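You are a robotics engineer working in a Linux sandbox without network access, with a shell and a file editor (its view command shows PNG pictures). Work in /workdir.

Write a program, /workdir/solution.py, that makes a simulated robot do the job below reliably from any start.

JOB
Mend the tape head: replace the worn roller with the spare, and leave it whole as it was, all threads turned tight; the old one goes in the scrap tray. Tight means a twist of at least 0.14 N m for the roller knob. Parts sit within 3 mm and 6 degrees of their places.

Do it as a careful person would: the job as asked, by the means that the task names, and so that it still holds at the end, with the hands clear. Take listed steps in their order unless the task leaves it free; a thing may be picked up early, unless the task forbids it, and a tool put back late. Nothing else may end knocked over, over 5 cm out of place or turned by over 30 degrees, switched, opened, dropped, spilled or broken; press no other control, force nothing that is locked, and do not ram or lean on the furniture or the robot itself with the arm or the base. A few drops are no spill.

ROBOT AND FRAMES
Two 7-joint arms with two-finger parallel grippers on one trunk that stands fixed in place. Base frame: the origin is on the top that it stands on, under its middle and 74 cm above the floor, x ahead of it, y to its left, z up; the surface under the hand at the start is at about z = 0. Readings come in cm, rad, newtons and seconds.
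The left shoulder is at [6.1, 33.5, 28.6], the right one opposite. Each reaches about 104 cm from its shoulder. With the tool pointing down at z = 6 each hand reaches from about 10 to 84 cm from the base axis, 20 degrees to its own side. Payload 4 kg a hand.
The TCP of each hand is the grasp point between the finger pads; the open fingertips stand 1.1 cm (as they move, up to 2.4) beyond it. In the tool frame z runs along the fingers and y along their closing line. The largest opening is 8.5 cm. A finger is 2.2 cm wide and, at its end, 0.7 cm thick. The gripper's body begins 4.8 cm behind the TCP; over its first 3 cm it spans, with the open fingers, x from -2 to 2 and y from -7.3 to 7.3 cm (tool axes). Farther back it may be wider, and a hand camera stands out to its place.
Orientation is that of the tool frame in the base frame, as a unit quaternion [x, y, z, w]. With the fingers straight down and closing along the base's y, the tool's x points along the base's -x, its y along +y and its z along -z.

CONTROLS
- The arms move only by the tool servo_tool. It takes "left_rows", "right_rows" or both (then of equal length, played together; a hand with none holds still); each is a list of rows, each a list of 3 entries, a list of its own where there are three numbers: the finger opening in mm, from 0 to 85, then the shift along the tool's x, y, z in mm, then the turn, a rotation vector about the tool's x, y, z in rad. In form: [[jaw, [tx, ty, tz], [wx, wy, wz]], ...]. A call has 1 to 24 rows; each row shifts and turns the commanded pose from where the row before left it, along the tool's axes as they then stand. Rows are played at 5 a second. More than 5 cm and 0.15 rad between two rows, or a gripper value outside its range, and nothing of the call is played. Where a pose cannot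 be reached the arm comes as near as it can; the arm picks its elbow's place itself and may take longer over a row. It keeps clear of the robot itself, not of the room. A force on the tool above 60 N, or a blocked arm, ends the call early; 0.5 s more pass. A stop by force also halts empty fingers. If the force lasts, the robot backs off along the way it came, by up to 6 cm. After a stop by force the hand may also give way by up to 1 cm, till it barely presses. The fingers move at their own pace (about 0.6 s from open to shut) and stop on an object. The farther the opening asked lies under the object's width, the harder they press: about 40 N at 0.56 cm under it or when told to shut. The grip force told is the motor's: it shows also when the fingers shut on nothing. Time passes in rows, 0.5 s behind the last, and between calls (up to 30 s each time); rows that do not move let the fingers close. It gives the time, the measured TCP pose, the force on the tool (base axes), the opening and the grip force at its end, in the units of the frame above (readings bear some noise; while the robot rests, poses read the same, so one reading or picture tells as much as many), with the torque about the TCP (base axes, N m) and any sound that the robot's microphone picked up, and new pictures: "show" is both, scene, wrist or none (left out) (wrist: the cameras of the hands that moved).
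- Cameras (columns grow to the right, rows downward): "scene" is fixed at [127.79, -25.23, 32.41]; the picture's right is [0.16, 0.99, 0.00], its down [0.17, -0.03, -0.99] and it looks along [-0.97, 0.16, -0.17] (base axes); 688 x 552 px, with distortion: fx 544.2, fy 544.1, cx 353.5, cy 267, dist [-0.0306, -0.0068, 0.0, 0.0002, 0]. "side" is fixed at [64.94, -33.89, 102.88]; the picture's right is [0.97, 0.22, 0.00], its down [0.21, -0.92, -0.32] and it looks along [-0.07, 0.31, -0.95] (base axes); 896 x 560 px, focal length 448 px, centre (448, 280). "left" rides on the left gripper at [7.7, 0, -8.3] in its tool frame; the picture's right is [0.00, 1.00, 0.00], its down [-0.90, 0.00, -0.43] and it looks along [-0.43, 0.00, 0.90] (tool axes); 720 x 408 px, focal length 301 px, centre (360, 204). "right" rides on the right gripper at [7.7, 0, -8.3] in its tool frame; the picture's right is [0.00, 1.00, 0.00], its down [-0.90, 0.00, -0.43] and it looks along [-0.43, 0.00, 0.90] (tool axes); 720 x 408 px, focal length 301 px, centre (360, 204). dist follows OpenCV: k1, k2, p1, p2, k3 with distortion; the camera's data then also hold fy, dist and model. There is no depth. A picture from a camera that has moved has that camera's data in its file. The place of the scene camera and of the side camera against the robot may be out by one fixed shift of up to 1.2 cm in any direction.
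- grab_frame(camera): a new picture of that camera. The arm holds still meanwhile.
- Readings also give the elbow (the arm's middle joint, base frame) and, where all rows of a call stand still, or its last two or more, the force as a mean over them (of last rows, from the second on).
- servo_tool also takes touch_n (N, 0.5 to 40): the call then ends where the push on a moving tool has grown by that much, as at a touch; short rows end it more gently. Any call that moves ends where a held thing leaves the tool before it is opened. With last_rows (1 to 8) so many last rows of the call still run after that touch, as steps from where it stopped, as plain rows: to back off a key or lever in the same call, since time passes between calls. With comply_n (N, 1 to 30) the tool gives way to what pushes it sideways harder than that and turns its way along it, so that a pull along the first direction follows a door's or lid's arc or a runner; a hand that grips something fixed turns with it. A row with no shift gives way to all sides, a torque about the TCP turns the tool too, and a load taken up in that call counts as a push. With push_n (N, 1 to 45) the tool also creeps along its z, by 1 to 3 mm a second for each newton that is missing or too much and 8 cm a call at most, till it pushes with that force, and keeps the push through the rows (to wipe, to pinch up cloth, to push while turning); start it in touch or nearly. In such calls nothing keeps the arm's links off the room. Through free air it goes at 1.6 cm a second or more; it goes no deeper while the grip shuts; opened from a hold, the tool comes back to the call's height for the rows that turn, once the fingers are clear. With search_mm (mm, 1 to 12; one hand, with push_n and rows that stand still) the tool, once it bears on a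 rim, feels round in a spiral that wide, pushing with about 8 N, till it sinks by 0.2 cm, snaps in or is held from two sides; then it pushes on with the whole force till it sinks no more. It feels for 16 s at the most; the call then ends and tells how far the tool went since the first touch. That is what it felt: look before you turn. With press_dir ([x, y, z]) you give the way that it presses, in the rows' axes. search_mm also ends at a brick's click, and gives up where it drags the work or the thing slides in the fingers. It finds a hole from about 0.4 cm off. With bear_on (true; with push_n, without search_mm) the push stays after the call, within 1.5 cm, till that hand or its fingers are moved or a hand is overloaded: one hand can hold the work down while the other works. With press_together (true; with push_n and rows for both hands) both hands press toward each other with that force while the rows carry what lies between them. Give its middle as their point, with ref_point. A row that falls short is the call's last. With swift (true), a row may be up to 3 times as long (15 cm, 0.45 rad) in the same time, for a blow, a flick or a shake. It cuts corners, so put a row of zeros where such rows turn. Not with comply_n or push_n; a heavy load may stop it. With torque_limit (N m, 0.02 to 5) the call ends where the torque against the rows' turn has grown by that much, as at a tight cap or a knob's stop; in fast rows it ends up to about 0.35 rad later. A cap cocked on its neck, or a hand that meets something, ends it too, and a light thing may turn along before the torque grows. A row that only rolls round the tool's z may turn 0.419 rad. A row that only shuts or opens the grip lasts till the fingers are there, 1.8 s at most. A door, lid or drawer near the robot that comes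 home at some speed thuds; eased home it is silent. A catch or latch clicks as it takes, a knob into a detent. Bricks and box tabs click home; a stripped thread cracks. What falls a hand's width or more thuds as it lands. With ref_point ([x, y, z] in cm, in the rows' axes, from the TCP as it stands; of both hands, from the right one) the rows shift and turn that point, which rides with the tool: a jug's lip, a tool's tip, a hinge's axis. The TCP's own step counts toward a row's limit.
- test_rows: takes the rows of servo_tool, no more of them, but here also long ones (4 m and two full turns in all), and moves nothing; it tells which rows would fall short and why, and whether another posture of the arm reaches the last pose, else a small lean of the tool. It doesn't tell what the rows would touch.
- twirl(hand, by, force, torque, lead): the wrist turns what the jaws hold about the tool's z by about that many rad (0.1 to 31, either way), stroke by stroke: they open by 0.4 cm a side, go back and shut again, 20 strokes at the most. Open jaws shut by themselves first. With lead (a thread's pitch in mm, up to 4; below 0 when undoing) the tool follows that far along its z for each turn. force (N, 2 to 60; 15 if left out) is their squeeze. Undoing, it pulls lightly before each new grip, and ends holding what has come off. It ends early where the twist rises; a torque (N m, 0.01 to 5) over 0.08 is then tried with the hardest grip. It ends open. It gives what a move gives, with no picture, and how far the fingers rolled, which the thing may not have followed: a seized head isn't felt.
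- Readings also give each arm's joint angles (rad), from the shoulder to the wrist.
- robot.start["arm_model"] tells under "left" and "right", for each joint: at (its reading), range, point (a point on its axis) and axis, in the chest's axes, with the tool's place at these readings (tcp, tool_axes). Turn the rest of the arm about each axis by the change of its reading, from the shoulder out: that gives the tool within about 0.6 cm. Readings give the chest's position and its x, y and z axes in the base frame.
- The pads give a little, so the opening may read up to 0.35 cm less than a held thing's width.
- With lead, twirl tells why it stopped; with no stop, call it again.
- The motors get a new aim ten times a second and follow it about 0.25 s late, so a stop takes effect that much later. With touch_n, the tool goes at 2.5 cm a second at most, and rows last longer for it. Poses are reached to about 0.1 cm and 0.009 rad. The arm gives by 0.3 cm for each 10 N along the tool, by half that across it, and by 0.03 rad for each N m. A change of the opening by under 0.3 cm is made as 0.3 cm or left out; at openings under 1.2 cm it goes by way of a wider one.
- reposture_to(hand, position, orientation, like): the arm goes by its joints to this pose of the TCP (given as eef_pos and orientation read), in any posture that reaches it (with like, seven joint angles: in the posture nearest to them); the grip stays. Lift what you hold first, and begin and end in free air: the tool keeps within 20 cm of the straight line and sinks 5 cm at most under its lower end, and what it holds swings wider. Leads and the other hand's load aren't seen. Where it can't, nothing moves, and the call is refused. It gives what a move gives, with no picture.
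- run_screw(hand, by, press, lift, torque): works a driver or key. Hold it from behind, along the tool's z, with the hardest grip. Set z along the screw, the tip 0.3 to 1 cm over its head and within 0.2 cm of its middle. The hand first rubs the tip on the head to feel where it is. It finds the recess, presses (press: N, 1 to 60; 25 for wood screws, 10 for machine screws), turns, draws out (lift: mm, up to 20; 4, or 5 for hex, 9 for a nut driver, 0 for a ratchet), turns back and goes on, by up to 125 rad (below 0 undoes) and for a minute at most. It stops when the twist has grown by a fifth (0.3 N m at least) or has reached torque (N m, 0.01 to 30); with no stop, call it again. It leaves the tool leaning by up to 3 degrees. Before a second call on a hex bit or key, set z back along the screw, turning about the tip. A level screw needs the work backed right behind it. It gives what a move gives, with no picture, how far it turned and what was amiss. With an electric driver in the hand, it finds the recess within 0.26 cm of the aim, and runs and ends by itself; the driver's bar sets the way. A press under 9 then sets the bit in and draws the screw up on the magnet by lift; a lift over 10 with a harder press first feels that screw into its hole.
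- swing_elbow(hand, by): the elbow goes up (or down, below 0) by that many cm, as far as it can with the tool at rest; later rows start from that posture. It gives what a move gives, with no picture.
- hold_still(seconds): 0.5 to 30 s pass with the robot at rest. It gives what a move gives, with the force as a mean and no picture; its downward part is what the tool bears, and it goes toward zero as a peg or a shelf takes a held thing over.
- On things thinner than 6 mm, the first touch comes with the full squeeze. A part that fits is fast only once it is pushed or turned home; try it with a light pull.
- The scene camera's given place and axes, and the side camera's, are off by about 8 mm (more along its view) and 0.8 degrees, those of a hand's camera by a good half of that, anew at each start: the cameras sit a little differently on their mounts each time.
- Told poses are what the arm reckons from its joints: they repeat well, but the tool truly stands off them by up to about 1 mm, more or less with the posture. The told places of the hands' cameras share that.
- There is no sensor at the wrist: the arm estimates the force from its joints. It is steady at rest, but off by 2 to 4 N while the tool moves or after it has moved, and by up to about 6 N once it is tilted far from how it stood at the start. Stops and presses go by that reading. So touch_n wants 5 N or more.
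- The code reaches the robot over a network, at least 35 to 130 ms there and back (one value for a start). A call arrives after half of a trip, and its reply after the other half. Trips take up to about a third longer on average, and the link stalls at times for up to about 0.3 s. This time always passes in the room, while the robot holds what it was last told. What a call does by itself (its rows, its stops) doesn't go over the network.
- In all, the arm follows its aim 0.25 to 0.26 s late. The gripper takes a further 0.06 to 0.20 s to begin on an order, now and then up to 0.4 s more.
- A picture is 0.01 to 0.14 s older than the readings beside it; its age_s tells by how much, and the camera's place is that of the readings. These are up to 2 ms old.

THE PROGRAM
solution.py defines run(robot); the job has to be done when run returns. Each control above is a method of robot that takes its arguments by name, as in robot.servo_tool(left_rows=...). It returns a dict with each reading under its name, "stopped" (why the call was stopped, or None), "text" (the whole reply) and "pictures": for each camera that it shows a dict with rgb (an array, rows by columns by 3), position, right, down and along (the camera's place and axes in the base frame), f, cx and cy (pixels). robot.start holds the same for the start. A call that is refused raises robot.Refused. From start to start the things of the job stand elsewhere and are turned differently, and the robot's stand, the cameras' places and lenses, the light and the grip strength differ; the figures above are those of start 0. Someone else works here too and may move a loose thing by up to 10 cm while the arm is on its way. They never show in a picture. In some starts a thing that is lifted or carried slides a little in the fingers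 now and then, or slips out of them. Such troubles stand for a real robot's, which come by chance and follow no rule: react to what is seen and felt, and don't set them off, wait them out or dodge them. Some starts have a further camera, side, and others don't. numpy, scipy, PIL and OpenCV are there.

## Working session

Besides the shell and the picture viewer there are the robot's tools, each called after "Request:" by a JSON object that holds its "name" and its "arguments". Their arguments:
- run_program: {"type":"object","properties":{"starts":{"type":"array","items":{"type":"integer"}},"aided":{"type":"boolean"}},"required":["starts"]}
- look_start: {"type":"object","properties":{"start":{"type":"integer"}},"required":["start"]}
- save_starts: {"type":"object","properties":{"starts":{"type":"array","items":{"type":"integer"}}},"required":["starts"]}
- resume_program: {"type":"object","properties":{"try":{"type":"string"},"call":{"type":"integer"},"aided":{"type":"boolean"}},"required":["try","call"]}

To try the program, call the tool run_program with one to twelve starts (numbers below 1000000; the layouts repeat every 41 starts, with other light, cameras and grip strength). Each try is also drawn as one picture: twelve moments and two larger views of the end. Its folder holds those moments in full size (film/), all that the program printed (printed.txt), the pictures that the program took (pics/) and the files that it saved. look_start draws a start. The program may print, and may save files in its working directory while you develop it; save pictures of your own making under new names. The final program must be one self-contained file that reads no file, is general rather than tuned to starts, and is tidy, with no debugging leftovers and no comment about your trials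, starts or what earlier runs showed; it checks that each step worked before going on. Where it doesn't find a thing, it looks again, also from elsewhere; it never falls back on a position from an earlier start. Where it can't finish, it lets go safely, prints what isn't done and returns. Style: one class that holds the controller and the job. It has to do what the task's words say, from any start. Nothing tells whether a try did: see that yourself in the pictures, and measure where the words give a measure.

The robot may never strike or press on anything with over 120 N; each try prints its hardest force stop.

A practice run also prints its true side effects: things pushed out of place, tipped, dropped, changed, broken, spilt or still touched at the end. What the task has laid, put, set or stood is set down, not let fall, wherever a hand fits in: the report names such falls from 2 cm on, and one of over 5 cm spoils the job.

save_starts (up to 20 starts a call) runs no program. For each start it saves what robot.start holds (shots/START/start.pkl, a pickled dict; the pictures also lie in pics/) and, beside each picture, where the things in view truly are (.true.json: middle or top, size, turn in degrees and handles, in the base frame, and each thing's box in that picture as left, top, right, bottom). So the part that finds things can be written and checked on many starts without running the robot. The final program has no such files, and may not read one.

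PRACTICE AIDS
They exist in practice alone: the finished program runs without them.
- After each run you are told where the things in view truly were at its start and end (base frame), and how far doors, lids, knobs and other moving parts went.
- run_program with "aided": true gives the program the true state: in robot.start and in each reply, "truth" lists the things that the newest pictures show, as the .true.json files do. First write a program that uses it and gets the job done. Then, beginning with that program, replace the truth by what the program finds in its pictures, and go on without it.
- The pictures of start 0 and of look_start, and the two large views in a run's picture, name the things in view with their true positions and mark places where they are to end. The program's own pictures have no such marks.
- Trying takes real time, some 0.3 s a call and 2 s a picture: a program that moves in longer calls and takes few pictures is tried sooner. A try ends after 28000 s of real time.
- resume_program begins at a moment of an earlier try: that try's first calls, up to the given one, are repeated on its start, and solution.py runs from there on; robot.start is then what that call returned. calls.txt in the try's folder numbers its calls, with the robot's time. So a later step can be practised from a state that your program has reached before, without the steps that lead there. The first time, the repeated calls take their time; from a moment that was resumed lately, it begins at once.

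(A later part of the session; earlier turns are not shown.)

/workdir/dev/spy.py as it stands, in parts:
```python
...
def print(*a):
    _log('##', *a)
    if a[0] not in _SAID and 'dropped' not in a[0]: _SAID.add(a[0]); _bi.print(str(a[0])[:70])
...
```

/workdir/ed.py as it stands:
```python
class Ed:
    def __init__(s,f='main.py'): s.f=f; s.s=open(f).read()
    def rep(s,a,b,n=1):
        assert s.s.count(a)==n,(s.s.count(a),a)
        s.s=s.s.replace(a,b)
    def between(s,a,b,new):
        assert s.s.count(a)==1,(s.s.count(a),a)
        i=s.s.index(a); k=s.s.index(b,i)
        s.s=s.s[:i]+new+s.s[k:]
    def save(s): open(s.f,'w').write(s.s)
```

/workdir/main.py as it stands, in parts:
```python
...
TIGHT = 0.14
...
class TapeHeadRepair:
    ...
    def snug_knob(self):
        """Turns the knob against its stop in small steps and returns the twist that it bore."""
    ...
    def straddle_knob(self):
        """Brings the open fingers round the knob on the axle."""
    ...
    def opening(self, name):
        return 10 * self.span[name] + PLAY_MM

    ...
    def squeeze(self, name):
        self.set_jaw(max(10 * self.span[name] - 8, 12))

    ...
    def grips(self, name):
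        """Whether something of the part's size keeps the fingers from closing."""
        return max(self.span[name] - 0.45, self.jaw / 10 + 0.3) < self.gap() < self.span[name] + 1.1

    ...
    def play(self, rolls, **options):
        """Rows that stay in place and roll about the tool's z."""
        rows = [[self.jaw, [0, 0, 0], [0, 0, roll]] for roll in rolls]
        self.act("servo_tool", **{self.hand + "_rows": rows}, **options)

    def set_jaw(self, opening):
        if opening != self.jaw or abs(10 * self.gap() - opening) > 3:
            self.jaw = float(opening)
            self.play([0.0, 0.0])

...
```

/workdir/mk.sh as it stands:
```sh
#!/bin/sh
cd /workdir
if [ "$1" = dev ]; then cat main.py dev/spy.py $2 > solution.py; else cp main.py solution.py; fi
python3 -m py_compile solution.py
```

Request:
{"name": "run_program", "arguments": {"starts": [1024,1025,1026,1027,1028,1029,1030,1031,1032,1033,1034,1035], "aided": true}}

```text
start 1024: the program ran to its end; ended at 660 s after 221 calls; force stops 0; side effects: none; picture: runs/030_start1024/film.png
truly, at the start (base frame, cm): spare middle [43.3, 20.1, 2.5], turned -160.0 degrees; wiping roller middle [41.5, 9.0, 4.3], turned 180.0 degrees; roller knob middle [58.5, 9.0, 7.8], turned 180.0 degrees; roller knob middle [41.5, 9.0, 7.8], turned 180.0 degrees; worn roller middle [58.5, 9.0, 4.3], turned 180.0 degrees; scrap tray top [75.9, 16.3, 0.4], turned -158.0 degrees; tape head leaflet middle [58.9, -19.7, 13.3], turned -174.0 degrees
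truly, at the end (base frame, cm): spare middle [58.6, 9.0, 4.3], turned -165.0 degrees; wiping roller middle [41.5, 9.0, 4.3], turned 180.0 degrees; roller knob middle [58.5, 9.0, 7.8], turned 116.0 degrees; roller knob middle [41.5, 9.0, 7.8], turned 180.0 degrees; worn roller middle [76.0, 16.1, 2.9], turned -175.0 degrees; scrap tray top [75.9, 16.3, 0.4], turned -158.0 degrees
The knob held a twist of 0.36 N m.
The tape head is mended.

start 1025: the program ran to its end; ended at 621 s after 211 calls; force stops 0; side effects: none; picture: runs/030_start1025/film.png
truly, at the start (base frame, cm): spare middle [59.8, -21.2, 2.5], turned 30.0 degrees; wiping roller middle [58.5, -9.0, 4.3], turned 0.0 degrees; roller knob middle [41.5, -9.0, 7.8], turned 0.0 degrees; roller knob middle [58.5, -9.0, 7.8], turned 0.0 degrees; worn roller middle [41.5, -9.0, 4.3], turned 0.0 degrees; scrap tray top [19.8, 1.0, 0.4], turned 29.0 degrees; tape head leaflet middle [53.6, 25.3, 13.3], turned 11.0 degrees; scrap tray middle [19.8, 1.0, 1.5], turned 29.0 degrees
truly, at the end (base frame, cm): spare middle [41.5, -9.0, 4.3], turned 50.0 degrees; wiping roller middle [58.5, -9.0, 4.3], turned 0.0 degrees; roller knob middle [41.5, -9.0, 7.8], turned -46.0 degrees; roller knob middle [58.5, -9.0, 7.8], turned 0.0 degrees; worn roller middle [20.1, 0.9, 2.9], turned 39.0 degrees; scrap tray top [19.8, 1.0, 0.4], turned 29.0 degrees
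The knob held a twist of 0.50 N m.
The tape head is mended.

start 1026: the program ran to its end; ended at 632 s after 215 calls; force stops 0; side effects: none; picture: runs/030_start1026/film.png
truly, at the start (base frame, cm): spare middle [65.7, -19.8, 2.5], turned -148.0 degrees; wiping roller middle [63.5, -9.0, 4.3], turned 0.0 degrees; roller knob middle [46.5, -9.0, 7.8], turned 0.0 degrees; roller knob middle [63.5, -9.0, 7.8], turned 0.0 degrees; worn roller middle [46.5, -9.0, 4.3], turned 0.0 degrees; scrap tray top [25.5, 0.7, 0.4], turned 29.0 degrees; scrap tray middle [25.5, 0.7, 1.5], turned 29.0 degrees; tape head leaflet middle [60.4, 19.3, 13.3], turned -3.0 degrees
truly, at the end (base frame, cm): spare middle [46.6, -9.0, 4.3], turned -131.0 degrees; wiping roller middle [63.5, -9.0, 4.3], turned 0.0 degrees; roller knob middle [46.5, -9.0, 7.8], turned -165.0 degrees; roller knob middle [63.5, -9.0, 7.8], turned 0.0 degrees; worn roller middle [25.1, 0.0, 2.9], turned 36.0 degrees; scrap tray top [25.5, 0.7, 0.4], turned 29.0 degrees
The knob held a twist of 0.75 N m.
The tape head is mended.

start 1027: the program ran to its end; ended at 643 s after 240 calls; force stops 0; side effects: none; picture: runs/030_start1027/film.png
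truly, at the start (base frame, cm): spare middle [73.3, -12.4, 2.5], turned -69.0 degrees; wiping roller middle [63.5, -14.0, 4.3], turned 0.0 degrees; roller knob middle [46.5, -14.0, 7.8], turned 0.0 degrees; roller knob middle [63.5, -14.0, 7.8], turned 0.0 degrees; worn roller middle [46.5, -14.0, 4.3], turned 0.0 degrees; scrap tray top [22.2, -14.7, 0.4], turned -21.0 degrees; scrap tray middle [22.2, -14.7, 1.5], turned -21.0 degrees; tape head leaflet middle [63.8, 21.8, 13.3], turned 6.0 degrees
truly, at the end (base frame, cm): spare middle [46.5, -14.0, 4.3], turned -61.0 degrees; wiping roller middle [63.5, -14.0, 4.3], turned 0.0 degrees; roller knob middle [46.5, -14.0, 7.8], turned -47.0 degrees; roller knob middle [63.5, -14.0, 7.8], turned 0.0 degrees; worn roller middle [22.0, -14.9, 2.9], turned 23.0 degrees; scrap tray top [22.2, -14.7, 0.4], turned -21.0 degrees
The knob held a twist of 0.48 N m.
The tape head is mended.

start 1028: the program ran to its end; ended at 641 s after 233 calls; force stops 0; side effects: none; picture: runs/030_start1028/film.png
truly, at the start (base frame, cm): spare middle [64.3, -16.1, 2.5], turned 7.0 degrees; wiping roller middle [73.5, -14.0, 4.3], turned 0.0 degrees; roller knob middle [56.5, -14.0, 7.8], turned 0.0 degrees; roller knob middle [73.5, -14.0, 7.8], turned 0.0 degrees; worn roller middle [56.5, -14.0, 4.3], turned 0.0 degrees; scrap tray top [39.8, -4.2, 0.4], turned -17.0 degrees; scrap tray middle [39.8, -4.2, 1.5], turned -17.0 degrees; tape head leaflet middle [69.2, 22.7, 13.3], turned 4.0 degrees
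truly, at the end (base frame, cm): spare middle [56.6, -14.0, 4.3], turned 27.0 degrees; wiping roller middle [73.5, -14.0, 4.3], turned 0.0 degrees; roller knob middle [56.5, -14.0, 7.8], turned -46.0 degrees; roller knob middle [73.5, -14.0, 7.8], turned 0.0 degrees; worn roller middle [38.9, -4.2, 2.9], turned 21.0 degrees; scrap tray top [39.8, -4.2, 0.4], turned -17.0 degrees
The knob held a twist of 0.52 N m.
The tape head is mended.

start 1029: the program ran to its end; ended at 616 s after 213 calls; force stops 0; side effects: none; picture: runs/030_start1029/film.png
truly, at the start (base frame, cm): spare middle [56.6, -23.1, 2.5], turned 19.0 degrees; wiping roller middle [63.5, -14.0, 4.3], turned 0.0 degrees; roller knob middle [46.5, -14.0, 7.8], turned 0.0 degrees; roller knob middle [63.5, -14.0, 7.8], turned 0.0 degrees; worn roller middle [46.5, -14.0, 4.3], turned 0.0 degrees; scrap tray top [27.6, -7.6, 0.4], turned 9.0 degrees; tape head leaflet middle [56.3, 14.9, 13.3], turned -11.0 degrees; scrap tray middle [27.6, -7.6, 1.5], turned 9.0 degrees
truly, at the end (base frame, cm): spare middle [46.5, -13.9, 4.3], turned 36.0 degrees; wiping roller middle [63.5, -14.0, 4.3], turned 0.0 degrees; roller knob middle [46.5, -14.0, 7.8], turned -49.0 degrees; roller knob middle [63.5, -14.0, 7.8], turned 0.0 degrees; worn roller middle [27.0, -8.0, 2.9], turned 25.0 degrees; scrap tray top [27.6, -7.6, 0.4], turned 9.0 degrees
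The knob held a twist of 0.53 N m.
The tape head is mended.

start 1030: the program ran to its end; ended at 663 s after 242 calls; force stops 0; side effects: none; picture: runs/030_start1030/film.png
truly, at the start (base frame, cm): spare middle [88.7, -10.3, 2.5], turned 98.0 degrees; wiping roller middle [63.5, -14.0, 4.3], turned 0.0 degrees; roller knob middle [46.5, -14.0, 7.8], turned 0.0 degrees; roller knob middle [63.5, -14.0, 7.8], turned 0.0 degrees; worn roller middle [46.5, -14.0, 4.3], turned 0.0 degrees; scrap tray top [28.2, -7.4, 0.4], turned -22.0 degrees; tape head leaflet middle [54.6, 18.5, 13.3], turned 15.0 degrees; scrap tray middle [28.2, -7.4, 1.5], turned -22.0 degrees
truly, at the end (base frame, cm): spare middle [46.6, -14.0, 4.3], turned 105.0 degrees; wiping roller middle [63.5, -14.0, 4.3], turned 0.0 degrees; roller knob middle [46.5, -14.0, 7.8], turned -33.0 degrees; roller knob middle [63.5, -14.0, 7.8], turned 0.0 degrees; worn roller middle [28.0, -8.1, 2.9], turned 25.0 degrees; scrap tray top [28.2, -7.4, 0.4], turned -22.0 degrees
The knob held a twist of 0.40 N m.
The tape head is mended.

start 1031: the program ran to its end; ended at 625 s after 209 calls; force stops 0; side effects: none; picture: runs/030_start1031/film.png
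truly, at the start (base frame, cm): spare middle [70.2, -2.1, 2.5], turned -71.0 degrees; wiping roller middle [63.5, -14.0, 4.3], turned 0.0 degrees; roller knob middle [46.5, -14.0, 7.8], turned 0.0 degrees; roller knob middle [63.5, -14.0, 7.8], turned 0.0 degrees; worn roller middle [46.5, -14.0, 4.3], turned 0.0 degrees; scrap tray top [33.3, -16.2, 0.4], turned -1.0 degrees; scrap tray middle [33.3, -16.2, 1.5], turned -1.0 degrees; tape head leaflet middle [59.2, 20.4, 13.3], turned 5.0 degrees
truly, at the end (base frame, cm): spare middle [46.6, -14.0, 4.3], turned -72.0 degrees; wiping roller middle [63.5, -14.0, 4.3], turned 0.0 degrees; roller knob middle [46.5, -14.0, 7.8], turned -50.0 degrees; roller knob middle [63.5, -14.0, 7.8], turned 0.0 degrees; worn roller middle [32.9, -17.0, 2.9], turned 17.0 degrees; scrap tray top [33.3, -16.2, 0.4], turned -1.0 degrees
The knob held a twist of 0.52 N m.
The tape head is mended.

start 1032: the program ran to its end; ended at 632 s after 210 calls; force stops 0; side effects: none; picture: runs/030_start1032/film.png
truly, at the start (base frame, cm): spare middle [23.3, 12.8, 2.5], turned 123.0 degrees; wiping roller middle [41.5, 9.0, 4.3], turned 180.0 degrees; roller knob middle [58.5, 9.0, 7.8], turned 180.0 degrees; roller knob middle [41.5, 9.0, 7.8], turned 180.0 degrees; worn roller middle [58.5, 9.0, 4.3], turned 180.0 degrees; scrap tray top [75.5, 11.7, 0.4], turned -161.0 degrees; tape head leaflet middle [62.7, -20.9, 13.3], turned -167.0 degrees
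truly, at the end (base frame, cm): spare middle [58.5, 9.0, 4.3], turned 148.0 degrees; wiping roller middle [41.5, 9.0, 4.3], turned 180.0 degrees; roller knob middle [58.5, 9.0, 7.8], turned 106.0 degrees; roller knob middle [41.5, 9.0, 7.8], turned 180.0 degrees; worn roller middle [74.9, 11.8, 2.9], turned -172.0 degrees; scrap tray top [75.5, 11.7, 0.4], turned -161.0 degrees
The knob held a twist of 0.41 N m.
The tape head is mended.

start 1033: the program ran to its end; ended at 670 s after 235 calls; force stops 0; side effects: none; picture: runs/030_start1033/film.png
truly, at the start (base frame, cm): spare middle [76.0, -6.5, 2.5], turned -90.0 degrees; wiping roller middle [68.5, -9.0, 4.3], turned 0.0 degrees; roller knob middle [51.5, -9.0, 7.8], turned 0.0 degrees; roller knob middle [68.5, -9.0, 7.8], turned 0.0 degrees; worn roller middle [51.5, -9.0, 4.3], turned 0.0 degrees; scrap tray top [26.4, -1.6, 0.4], turned -8.0 degrees; tape head leaflet middle [57.1, 21.2, 13.3], turned -14.0 degrees; scrap tray middle [26.4, -1.6, 1.5], turned -8.0 degrees
truly, at the end (base frame, cm): spare middle [51.5, -9.0, 4.3], turned -77.0 degrees; wiping roller middle [68.5, -9.0, 4.3], turned 0.0 degrees; roller knob middle [51.5, -9.0, 7.8], turned -52.0 degrees; roller knob middle [68.5, -9.0, 7.8], turned 0.0 degrees; worn roller middle [26.0, -2.1, 2.9], turned 30.0 degrees; scrap tray top [26.4, -1.6, 0.4], turned -8.0 degrees
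The knob held a twist of 0.32 N m.
The tape head is mended.

start 1034: the program ran to its end; ended at 681 s after 226 calls; force stops 0; side effects: none; picture: runs/030_start1034/film.png
truly, at the start (base frame, cm): spare middle [23.9, 1.2, 2.5], turned -19.0 degrees; wiping roller middle [41.5, 9.0, 4.3], turned 180.0 degrees; roller knob middle [58.5, 9.0, 7.8], turned 180.0 degrees; roller knob middle [41.5, 9.0, 7.8], turned 180.0 degrees; worn roller middle [58.5, 9.0, 4.3], turned 180.0 degrees; scrap tray top [72.9, 3.2, 0.4], turned -148.0 degrees; tape head leaflet middle [63.0, -22.9, 13.3], turned -178.0 degrees
truly, at the end (base frame, cm): spare middle [58.5, 9.0, 4.3], turned 14.0 degrees; wiping roller middle [41.5, 9.0, 4.3], turned 180.0 degrees; roller knob middle [58.5, 9.0, 7.8], turned 106.0 degrees; roller knob middle [41.5, 9.0, 7.8], turned 180.0 degrees; worn roller middle [72.9, 3.1, 2.9], turned -180.0 degrees; scrap tray top [72.9, 3.2, 0.4], turned -148.0 degrees
The knob held a twist of 0.39 N m.
The tape head is mended.

start 1035: the program ran to its end; ended at 678 s after 241 calls; force stops 0; side effects: none; picture: runs/030_start1035/film.png
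truly, at the start (base frame, cm): spare middle [79.8, -13.6, 2.5], turned -95.0 degrees; wiping roller middle [68.5, -14.0, 4.3], turned 0.0 degrees; roller knob middle [51.5, -14.0, 7.8], turned 0.0 degrees; roller knob middle [68.5, -14.0, 7.8], turned 0.0 degrees; worn roller middle [51.5, -14.0, 4.3], turned 0.0 degrees; scrap tray top [29.8, -15.9, 0.4], turned 31.0 degrees; tape head leaflet middle [64.0, 14.4, 13.3], turned -4.0 degrees; scrap tray middle [29.8, -15.9, 1.5], turned 31.0 degrees
truly, at the end (base frame, cm): spare middle [51.5, -13.9, 4.3], turned -87.0 degrees; wiping roller middle [68.5, -14.0, 4.3], turned 0.0 degrees; roller knob middle [51.5, -14.0, 7.8], turned -41.0 degrees; roller knob middle [68.5, -14.0, 7.8], turned 0.0 degrees; worn roller middle [29.0, -16.0, 2.9], turned 48.0 degrees; scrap tray top [29.8, -15.9, 0.4], turned 31.0 degrees
The knob held a twist of 0.38 N m.
The tape head is mended.
```

```bash
cd /workdir && grep "fit_knob" runs/030_start1026/log.txt | grep -v "hover\|inspect\|pick" | tail -32 | sed 's/fit_knob>//; s/q\[[^]]*\]//' | cut -c1-210; echo; grep "snug" runs/030_start1033/log.txt | sed 's/.*Tz//' | cut -c1-18 | tr '\n' ' '
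```

```text
180 start_thread>fetch>measure_load>look [(spare,[46.6,-9.0,4.3],0,-131.0),(roller,[41.0,-22.0,3.8],1,-147.0),(worn r,[25.1,0.0,2.9],0,36.0)]
182 start_thread>travel servo right=19 t428 p[46.4,-8.93,12.98] F[0.9,1.2,-0.5] Tz-0.12 g2.81/42.9   
183 start_thread>align>measure_load>look [(spare,[46.6,-9.0,4.3],0,-131.0),(roller,[46.3,-8.8,11.3],1,-48.0),(worn r,[25.1,0.0,2.9],0,36.0)]
184 start_thread>align>move servo right=5 touch=8 t430 p[46.47,-8.98,10.78] F[0.7,0.5,-0.5] Tz-0.09 g2.81/42.4   
185 start_thread>align>measure_load>look [(spare,[46.6,-9.0,4.3],0,-131.0),(roller,[46.4,-8.9,9.1],1,-48.0),(worn r,[25.1,0.0,2.9],0,36.0)]
186 start_thread>lower_to>move servo right=7 touch=5 t432 p[46.48,-8.92,10.35] F[0.0,0.2,0.6] Tz-0.21 g2.81/42.8  STOP stopped in row 5 (right hand): the force on the tool changed by as muc 
187 start_thread servo right=15 push_=4 t437 p[46.45,-8.91,10.0] F[0.4,-0.1,1.7] Tz-0.13 g2.81/42.2   
188 start_thread>move servo right=9 touch=8 t439 p[46.45,-8.92,10.0] F[1.0,0.4,-1.8] Tz-0.13 g2.81/42.0  STOP stopped in row 7 (right hand): the force on the tool changed by as muc 
189 start_thread>set_jaw servo right=2 t440 p[46.45,-8.91,10.0] F[1.5,0.6,-1.2] Tz-0.12 g4.48/0.0   
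190 straddle_knob servo right=14 t444 p[46.45,-9.04,9.54] F[-0.2,-0.8,-0.5] Tz-0.08 g4.48/0.0   
191 fit_knob twirl by=13.0 lead=1.0 torqu=0.3 t493 p[46.51,-9.01,9.33] F[1.8,0.4,0.8] Tz0.11 g4.14/0.1   fingers rolled: 13.003 | strokes: 5
192 straddle_knob>set_jaw servo right=2 t494 p[46.51,-9.01,9.32] F[1.6,0.3,0.8] Tz0.1 g4.48/0.0   
193 straddle_knob servo right=24 t500 p[46.51,-8.96,9.54] F[1.1,0.2,0.4] Tz0.08 g4.48/0.2   
194 straddle_knob servo right=7 t502 p[46.41,-9.0,9.49] F[1.3,-0.3,0.3] Tz-0.06 g4.48/0.1   
195 fit_knob twirl by=13.0 lead=1.0 torqu=0.3 t552 p[46.52,-8.99,9.31] F[1.3,0.5,-0.7] Tz-0.04 g4.22/0.0   fingers rolled: 13.003 | strokes: 5
196 straddle_knob servo right=24 t557 p[46.53,-9.09,9.57] F[0.7,0.7,-0.6] Tz-0.11 g4.48/0.1   
197 straddle_knob servo right=7 t559 p[46.44,-8.93,9.51] F[1.4,0.0,0.6] Tz0.06 g4.48/0.1   
198 fit_knob twirl by=13.0 lead=1.0 torqu=0.3 t614 p[46.48,-8.98,9.35] F[1.5,0.1,-0.5] Tz-0.01 g4.26/0.2  STOP the twist at the wrist rose to the torque asked for fingers rolled: 10.594 | strokes: 6
199 snug_knob>straddle_knob servo right=4 t615 p[46.49,-8.99,9.49] F[0.7,0.1,-0.4] Tz0.04 g4.52/0.1   
200 snug_knob>squeeze>set_jaw servo right=2 t617 p[46.5,-9.0,9.51] F[0.8,0.1,-0.2] Tz0.07 g2.81/43.8   
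201 snug_knob servo right=1 t618 p[46.5,-9.0,9.51] F[0.8,-0.5,-0.2] Tz0.52 g2.81/43.5   
202 snug_knob servo right=1 t619 p[46.51,-9.0,9.5] F[2.0,0.4,-1.2] Tz0.71 g2.81/43.6   
203 snug_knob servo right=1 t619 p[46.52,-8.99,9.5] F[3.6,-0.5,-0.6] Tz0.84 g2.85/44.6   
204 snug_knob servo right=1 t620 p[46.51,-8.99,9.48] F[4.4,-1.1,0.0] Tz0.95 g2.85/44.4   
205 snug_knob>set_jaw servo right=2 t622 p[46.44,-9.01,9.48] F[0.2,0.8,-0.2] Tz0.0 g4.52/0.2   

-0.09 g4.56/0.0 q[ -0.15 g2.79/26.1 q -0.05 g2.79/25.9 q 0.1 g2.79/26.0 q[- 0.1 g2.79/26.0 q[- 0.31 g2.79/26.0 q[ 0.33 g2.83/25.4 q[ 0.31 g2.83/26.4 q[ 0.21 g2.83/26.2 q[ 0.16 g2.88/26.7 q[ 0.27 g2.88/26.9 q[ 0.09 g2.88/27.2 q[ 0.15 g2.88/27.3 q[ 0.21 g2.88/27.6 q[ -0.06 g2.88/26.9 q 0.0 g2.88/26.6 q[- 0.05 g2.88/26.8 q[ -0.04 g2.88/26.4 q -0.12 g2.83/26.4 q 0.07 g2.83/25.8 q[ 0.16 g2.79/25.7 q[ 0.0 g2.79/25.5 q[0 0.43 g2.79/25.4 q[ 0.3 g2.79/25.5 q[0 0.3 g2.83/25.8 q[0 0.25 g2.83/25.9 q[ 0.19 g2.88/26.5 q[ 0.21 g2.88/27.0 q[ 0.2 g2.88/27.1 q[0 0.14 g2.88/27.4 q[ 0.01 g2.88/27.4 q[ 0.11 g2.88/27.3 q[ -0.25 g4.47/0.0 q[       snug_knob 0. 
```

```bash
cd /workdir && cat > e5.py <<'E'
from ed import Ed
e=Ed()
e.between("    def snug_knob(self):","    def straddle_knob(",'''    def snug_knob(self):
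        """Turns the knob against its stop in small steps; returns the twist that it bore, less the reading's doubt."""
        self.straddle_knob()
        self.squeeze("knob")
        twists, borne = [], 0.0
        while len(twists) < 30 and borne < 2 * TIGHT and self.grips("knob"):
            self.play([0.03])
            twists.append(self.reading[self.hand + "_torque"][2])
            borne = max(borne, *(np.mean(last) - TWIST_DOUBT / np.sqrt(len(last))
                                 for last in (twists[-2:], twists[-4:])))
        self.set_jaw(self.opening("knob"))
        return borne

''')
e.rep("TIGHT = 0.14\n","TIGHT, TWIST_DOUBT = 0.14, 0.18\n")
e.rep("if twist < 1.5 * TIGHT:","if twist < TIGHT:")
e.rep("held a twist of {twist:.2f}","held a twist of at least {twist:.2f}")
e.save()
E
python3 e5.py; python3 - <<'E'
import glob,re,numpy as np
out=[]
for f in sorted(glob.glob('/workdir/runs/0[23]*/log.txt')):
    T=[float(re.search(r'Tz(\S+)',l)[1]) for l in open(f) if re.match(r'\d+ fit_knob>snug_knob servo',l)]
    if not T: continue
    b=0
    for k in range(1,len(T)+1):
        t=T[:k]; b=max(b,*(np.mean(l)-.18/np.sqrt(len(l)) for l in (t[-2:],t[-4:])))
        if b>=.28: break
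    out.append((round(b,2),k,len(T),max(T[:k]),max(T)))
a=np.array(out); print(len(a),np.sort(a[:,0])[:8],'steps',np.percentile(a[:,1],[10,50,90]),'peak new',np.percentile(a[:,3],[50,90,100]),'old',np.percentile(a[:,4],[50,90,100]))
E
./mk.sh dev
```

```text
109 [0.23 0.24 0.24 0.26 0.27 0.27 0.27 0.27] steps [ 1.  5. 15.] peak new [0.5  0.6  0.81] old [0.54 0.66 0.95]
```

Request:
{"name": "run_program", "arguments": {"starts": [1036,1037,1038,1039,1040,1078,1119,1079,1085,1058,1044,1061], "aided": true}}

```text
start 1036: the program ran to its end; ended at 666 s after 210 calls; force stops 0; side effects: none; picture: runs/031_start1036/film.png
truly, at the start (base frame, cm): spare middle [22.9, 10.3, 2.5], turned 12.0 degrees; wiping roller middle [41.5, 9.0, 4.3], turned 180.0 degrees; roller knob middle [58.5, 9.0, 7.8], turned 180.0 degrees; roller knob middle [41.5, 9.0, 7.8], turned 180.0 degrees; worn roller middle [58.5, 9.0, 4.3], turned 180.0 degrees; scrap tray top [78.7, -0.2, 0.4], turned 177.0 degrees; tape head leaflet middle [61.6, -22.2, 13.3], turned -177.0 degrees
truly, at the end (base frame, cm): spare middle [58.6, 9.0, 4.3], turned 41.0 degrees; wiping roller middle [41.5, 9.0, 4.3], turned 180.0 degrees; roller knob middle [58.5, 9.0, 7.8], turned -20.0 degrees; roller knob middle [41.5, 9.0, 7.8], turned 180.0 degrees; worn roller middle [79.0, 0.0, 2.9], turned 151.0 degrees; scrap tray top [78.8, -0.2, 0.4], turned 177.0 degrees
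The knob held a twist of at least 0.35 N m.
The tape head is mended.

start 1037: the program ran to its end; ended at 728 s after 289 calls; force stops 0; side effects: none; picture: runs/031_start1037/film.png
truly, at the start (base frame, cm): spare middle [96.6, -4.4, 2.5], turned -31.0 degrees; wiping roller middle [68.5, -9.0, 4.3], turned 0.0 degrees; roller knob middle [51.5, -9.0, 7.8], turned 0.0 degrees; roller knob middle [68.5, -9.0, 7.8], turned 0.0 degrees; worn roller middle [51.5, -9.0, 4.3], turned 0.0 degrees; scrap tray top [36.6, -3.1, 0.4], turned -36.0 degrees; tape head leaflet middle [58.9, 24.6, 13.3], turned -15.0 degrees; scrap tray middle [36.6, -3.1, 1.5], turned -36.0 degrees
truly, at the end (base frame, cm): spare middle [51.5, -9.0, 4.3], turned 65.0 degrees; wiping roller middle [68.5, -9.0, 4.3], turned 0.0 degrees; roller knob middle [51.5, -9.0, 7.8], turned -105.0 degrees; roller knob middle [68.5, -9.0, 7.8], turned 0.0 degrees; worn roller middle [36.2, -3.0, 2.9], turned 17.0 degrees; scrap tray top [36.6, -3.1, 0.4], turned -36.0 degrees
fit_spare: stopped in row 6 (right hand): the held thing left the tool
The knob held a twist of at least 0.44 N m.
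The tape head is mended.

start 1038: the program ran to its end; ended at 692 s after 231 calls; force stops 0; side effects: none; picture: runs/031_start1038/film.png
truly, at the start (base frame, cm): spare middle [45.3, 8.9, 2.5], turned 15.0 degrees; wiping roller middle [51.5, 9.0, 4.3], turned 180.0 degrees; roller knob middle [68.5, 9.0, 7.8], turned 180.0 degrees; roller knob middle [51.5, 9.0, 7.8], turned 180.0 degrees; worn roller middle [68.5, 9.0, 4.3], turned 180.0 degrees; scrap tray top [88.5, -1.8, 0.4], turned 172.0 degrees; tape head leaflet middle [67.7, -27.2, 13.3], turned 167.0 degrees
truly, at the end (base frame, cm): spare middle [68.5, 9.0, 4.3], turned 26.0 degrees; wiping roller middle [51.5, 9.0, 4.3], turned 180.0 degrees; roller knob middle [68.5, 9.0, 7.8], turned -100.0 degrees; roller knob middle [51.5, 9.0, 7.8], turned 180.0 degrees; worn roller middle [89.0, -2.1, 2.9], turned 143.0 degrees; scrap tray top [88.5, -1.8, 0.4], turned 172.0 degrees
The knob held a twist of at least 0.24 N m.
The tape head is mended.

start 1039: the program ran to its end; ended at 710 s after 264 calls; force stops 0; side effects: none; picture: runs/031_start1039/film.png
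truly, at the start (base frame, cm): spare middle [68.6, 6.1, 2.5], turned -130.0 degrees; wiping roller middle [68.5, -9.0, 4.3], turned 0.0 degrees; roller knob middle [51.5, -9.0, 7.8], turned 0.0 degrees; roller knob middle [68.5, -9.0, 7.8], turned 0.0 degrees; worn roller middle [51.5, -9.0, 4.3], turned 0.0 degrees; scrap tray top [26.5, -6.1, 0.4], turned 24.0 degrees; scrap tray middle [26.5, -6.1, 1.5], turned 24.0 degrees; tape head leaflet middle [59.4, 25.5, 13.3], turned -12.0 degrees
truly, at the end (base frame, cm): spare middle [51.5, -9.0, 4.3], turned -135.0 degrees; wiping roller middle [68.5, -9.0, 4.3], turned 0.0 degrees; roller knob middle [51.5, -9.0, 7.8], turned -52.0 degrees; roller knob middle [68.5, -9.0, 7.8], turned 0.0 degrees; worn roller middle [25.9, -6.0, 2.9], turned 37.0 degrees; scrap tray top [26.5, -6.1, 0.4], turned 24.0 degrees
The knob held a twist of at least 0.34 N m.
The tape head is mended.

start 1040: the program ran to its end; ended at 640 s after 219 calls; force stops 0; side effects: none; picture: runs/031_start1040/film.png
truly, at the start (base frame, cm): spare middle [71.8, -21.2, 2.5], turned 63.0 degrees; wiping roller middle [68.5, -14.0, 4.3], turned 0.0 degrees; roller knob middle [51.5, -14.0, 7.8], turned 0.0 degrees; roller knob middle [68.5, -14.0, 7.8], turned 0.0 degrees; worn roller middle [51.5, -14.0, 4.3], turned 0.0 degrees; scrap tray top [27.4, -5.6, 0.4], turned 1.0 degrees; tape head leaflet middle [61.9, 15.6, 13.3], turned 2.0 degrees; scrap tray middle [27.4, -5.6, 1.5], turned 1.0 degrees
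truly, at the end (base frame, cm): spare middle [51.6, -14.0, 4.3], turned 98.0 degrees; wiping roller middle [68.5, -14.0, 4.3], turned 0.0 degrees; roller knob middle [51.5, -14.0, 7.8], turned -42.0 degrees; roller knob middle [68.5, -14.0, 7.8], turned 0.0 degrees; worn roller middle [26.9, -6.2, 2.9], turned 30.0 degrees; scrap tray top [27.4, -5.6, 0.4], turned 1.0 degrees
The knob held a twist of at least 0.41 N m.
The tape head is mended.

start 1078: the program ran to its end; ended at 685 s after 238 calls; force stops 0; side effects: none; picture: runs/031_start1078/film.png
truly, at the start (base frame, cm): spare middle [96.6, -4.4, 2.5], turned -31.0 degrees; wiping roller middle [68.5, -9.0, 4.3], turned 0.0 degrees; roller knob middle [51.5, -9.0, 7.8], turned 0.0 degrees; roller knob middle [68.5, -9.0, 7.8], turned 0.0 degrees; worn roller middle [51.5, -9.0, 4.3], turned 0.0 degrees; scrap tray top [36.6, -3.1, 0.4], turned -36.0 degrees; tape head leaflet middle [58.9, 24.6, 13.3], turned -15.0 degrees; scrap tray middle [36.6, -3.1, 1.5], turned -36.0 degrees
truly, at the end (base frame, cm): spare middle [51.5, -9.1, 4.3], turned -19.0 degrees; wiping roller middle [68.5, -9.0, 4.3], turned 0.0 degrees; roller knob middle [51.5, -9.0, 7.8], turned -52.0 degrees; roller knob middle [68.5, -9.0, 7.8], turned 0.0 degrees; worn roller middle [36.0, -3.0, 2.9], turned 17.0 degrees; scrap tray top [36.6, -3.1, 0.4], turned -36.0 degrees
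The knob held a twist of at least 0.40 N m.
The tape head is mended.

start 1119: the program ran to its end; ended at 729 s after 280 calls; force stops 0; side effects: none; picture: runs/031_start1119/film.png
truly, at the start (base frame, cm): spare middle [96.6, -4.4, 2.5], turned -31.0 degrees; wiping roller middle [68.5, -9.0, 4.3], turned 0.0 degrees; roller knob middle [51.5, -9.0, 7.8], turned 0.0 degrees; roller knob middle [68.5, -9.0, 7.8], turned 0.0 degrees; worn roller middle [51.5, -9.0, 4.3], turned 0.0 degrees; scrap tray top [36.6, -3.1, 0.4], turned -36.0 degrees; tape head leaflet middle [58.9, 24.6, 13.3], turned -15.0 degrees; scrap tray middle [36.6, -3.1, 1.5], turned -36.0 degrees
truly, at the end (base frame, cm): spare middle [51.5, -9.0, 4.3], turned -21.0 degrees; wiping roller middle [68.5, -9.0, 4.3], turned 0.0 degrees; roller knob middle [51.5, -9.0, 7.8], turned -156.0 degrees; roller knob middle [68.5, -9.0, 7.8], turned 0.0 degrees; worn roller middle [35.9, -2.9, 2.9], turned 17.0 degrees; scrap tray top [36.6, -3.1, 0.4], turned -36.0 degrees
The knob held a twist of at least 0.35 N m.
The tape head is mended.

start 1079: the program ran to its end; ended at 679 s after 211 calls; force stops 0; side effects: none; picture: runs/031_start1079/film.png
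truly, at the start (base frame, cm): spare middle [45.3, 8.9, 2.5], turned 15.0 degrees; wiping roller middle [51.5, 9.0, 4.3], turned 180.0 degrees; roller knob middle [68.5, 9.0, 7.8], turned 180.0 degrees; roller knob middle [51.5, 9.0, 7.8], turned 180.0 degrees; worn roller middle [68.5, 9.0, 4.3], turned 180.0 degrees; scrap tray top [88.5, -1.8, 0.4], turned 172.0 degrees; tape head leaflet middle [67.7, -27.2, 13.3], turned 167.0 degrees
truly, at the end (base frame, cm): spare middle [68.6, 9.0, 4.3], turned 25.0 degrees; wiping roller middle [51.5, 9.0, 4.3], turned 180.0 degrees; roller knob middle [68.5, 9.0, 7.8], turned -137.0 degrees; roller knob middle [51.5, 9.0, 7.8], turned 180.0 degrees; worn roller middle [89.1, -1.8, 2.9], turned 143.0 degrees; scrap tray top [88.5, -1.8, 0.4], turned 172.0 degrees
The knob held a twist of at least 0.29 N m.
The tape head is mended.

start 1085: the program ran to its end; ended at 655 s after 231 calls; force stops 0; side effects: none; picture: runs/031_start1085/film.png
truly, at the start (base frame, cm): spare middle [7.7, -11.0, 2.5], turned -47.0 degrees; wiping roller middle [21.0, -8.5, 4.3], turned -90.0 degrees; roller knob middle [21.0, 8.5, 7.8], turned -90.0 degrees; roller knob middle [21.0, -8.5, 7.8], turned -90.0 degrees; worn roller middle [21.0, 8.5, 4.3], turned -90.0 degrees; scrap tray top [22.7, 26.4, 0.4], turned -92.0 degrees; tape head leaflet middle [50.6, -6.0, 13.3], turned -105.0 degrees; scrap tray middle [22.7, 26.4, 1.5], turned -92.0 degrees
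truly, at the end (base frame, cm): spare middle [21.0, 8.6, 4.3], turned -50.0 degrees; wiping roller middle [21.0, -8.5, 4.3], turned -90.0 degrees; roller knob middle [21.0, 8.5, 7.8], turned -133.0 degrees; roller knob middle [21.0, -8.5, 7.8], turned -90.0 degrees; worn roller middle [23.0, 26.1, 2.9], turned -110.0 degrees; scrap tray top [22.7, 26.5, 0.4], turned -92.0 degrees; tape head leaflet middle [50.6, -6.0, 13.3], turned -105.0 degrees
The knob held a twist of at least 0.43 N m.
The tape head is mended.

start 1058: the program ran to its end; ended at 687 s after 270 calls; force stops 0; side effects: none; picture: runs/031_start1058/film.png
truly, at the start (base frame, cm): spare middle [9.1, -22.3, 2.5], turned -91.0 degrees; wiping roller middle [21.0, -8.5, 4.3], turned -90.0 degrees; roller knob middle [21.0, 8.5, 7.8], turned -90.0 degrees; roller knob middle [21.0, -8.5, 7.8], turned -90.0 degrees; worn roller middle [21.0, 8.5, 4.3], turned -90.0 degrees; scrap tray top [27.5, 31.5, 0.4], turned -104.0 degrees; tape head leaflet middle [56.2, 11.1, 13.3], turned -106.0 degrees; scrap tray middle [27.5, 31.5, 1.5], turned -104.0 degrees
truly, at the end (base frame, cm): spare middle [21.0, 8.5, 4.3], turned -96.0 degrees; wiping roller middle [21.0, -8.5, 4.3], turned -90.0 degrees; roller knob middle [21.0, 8.5, 7.8], turned -134.0 degrees; roller knob middle [21.0, -8.5, 7.8], turned -90.0 degrees; worn roller middle [27.0, 30.9, 2.9], turned -129.0 degrees; scrap tray top [27.5, 31.5, 0.4], turned -104.0 degrees
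The knob held a twist of at least 0.28 N m.
The tape head is mended.

start 1044: the program ran to its end; ended at 675 s after 246 calls; force stops 0; side effects: none; picture: runs/031_start1044/film.png
truly, at the start (base frame, cm): spare middle [7.7, -11.0, 2.5], turned -47.0 degrees; wiping roller middle [21.0, -8.5, 4.3], turned -90.0 degrees; roller knob middle [21.0, 8.5, 7.8], turned -90.0 degrees; roller knob middle [21.0, -8.5, 7.8], turned -90.0 degrees; worn roller middle [21.0, 8.5, 4.3], turned -90.0 degrees; scrap tray top [22.7, 26.4, 0.4], turned -92.0 degrees; tape head leaflet middle [50.6, -6.0, 13.3], turned -105.0 degrees; scrap tray middle [22.7, 26.4, 1.5], turned -92.0 degrees
truly, at the end (base frame, cm): spare middle [21.0, 8.5, 4.3], turned -56.0 degrees; wiping roller middle [21.0, -8.5, 4.3], turned -90.0 degrees; roller knob middle [21.0, 8.5, 7.8], turned -132.0 degrees; roller knob middle [21.0, -8.5, 7.8], turned -90.0 degrees; worn roller middle [22.0, 26.2, 2.9], turned -113.0 degrees; scrap tray top [22.7, 26.4, 0.4], turned -92.0 degrees; tape head leaflet middle [50.6, -6.0, 13.3], turned -105.0 degrees
The knob held a twist of at least 0.27 N m.
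The tape head is mended.

start 1061: the program ran to its end; ended at 694 s after 266 calls; force stops 0; side effects: none; picture: runs/031_start1061/film.png
truly, at the start (base frame, cm): spare middle [9.7, -15.8, 2.5], turned -144.0 degrees; wiping roller middle [21.0, -8.5, 4.3], turned -90.0 degrees; roller knob middle [21.0, 8.5, 7.8], turned -90.0 degrees; roller knob middle [21.0, -8.5, 7.8], turned -90.0 degrees; worn roller middle [21.0, 8.5, 4.3], turned -90.0 degrees; scrap tray top [20.5, 27.6, 0.4], turned -86.0 degrees; tape head leaflet middle [53.9, 13.0, 13.3], turned -106.0 degrees; scrap tray middle [20.5, 27.6, 1.5], turned -86.0 degrees
truly, at the end (base frame, cm): spare middle [21.1, 8.5, 4.3], turned -125.0 degrees; wiping roller middle [21.0, -8.5, 4.3], turned -90.0 degrees; roller knob middle [21.0, 8.5, 7.8], turned -131.0 degrees; roller knob middle [21.0, -8.5, 7.8], turned -90.0 degrees; worn roller middle [20.2, 26.9, 2.9], turned -115.0 degrees; scrap tray top [20.5, 27.6, 0.4], turned -86.0 degrees
The knob held a twist of at least 0.29 N m.
The tape head is mended.
```

```bash
cd /workdir && ./mk.sh && cmp main.py solution.py && echo same && wc -l solution.py && cat mk.sh && grep -n "open(\|truth\|import " solution.py
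```

```text
same
1158 solution.py
#!/bin/sh
cd /workdir
if [ "$1" = dev ]; then cat main.py dev/spy.py $2 > solution.py; else cp main.py solution.py; fi
python3 -m py_compile solution.py
5:from contextlib import suppress
6:from itertools import permutations, product
7:from types import SimpleNamespace
9:import cv2
10:import numpy as np
11:from scipy.ndimage import gaussian_filter1d
12:from scipy.optimize import least_squares
13:from scipy.spatial.transform import Rotation
```

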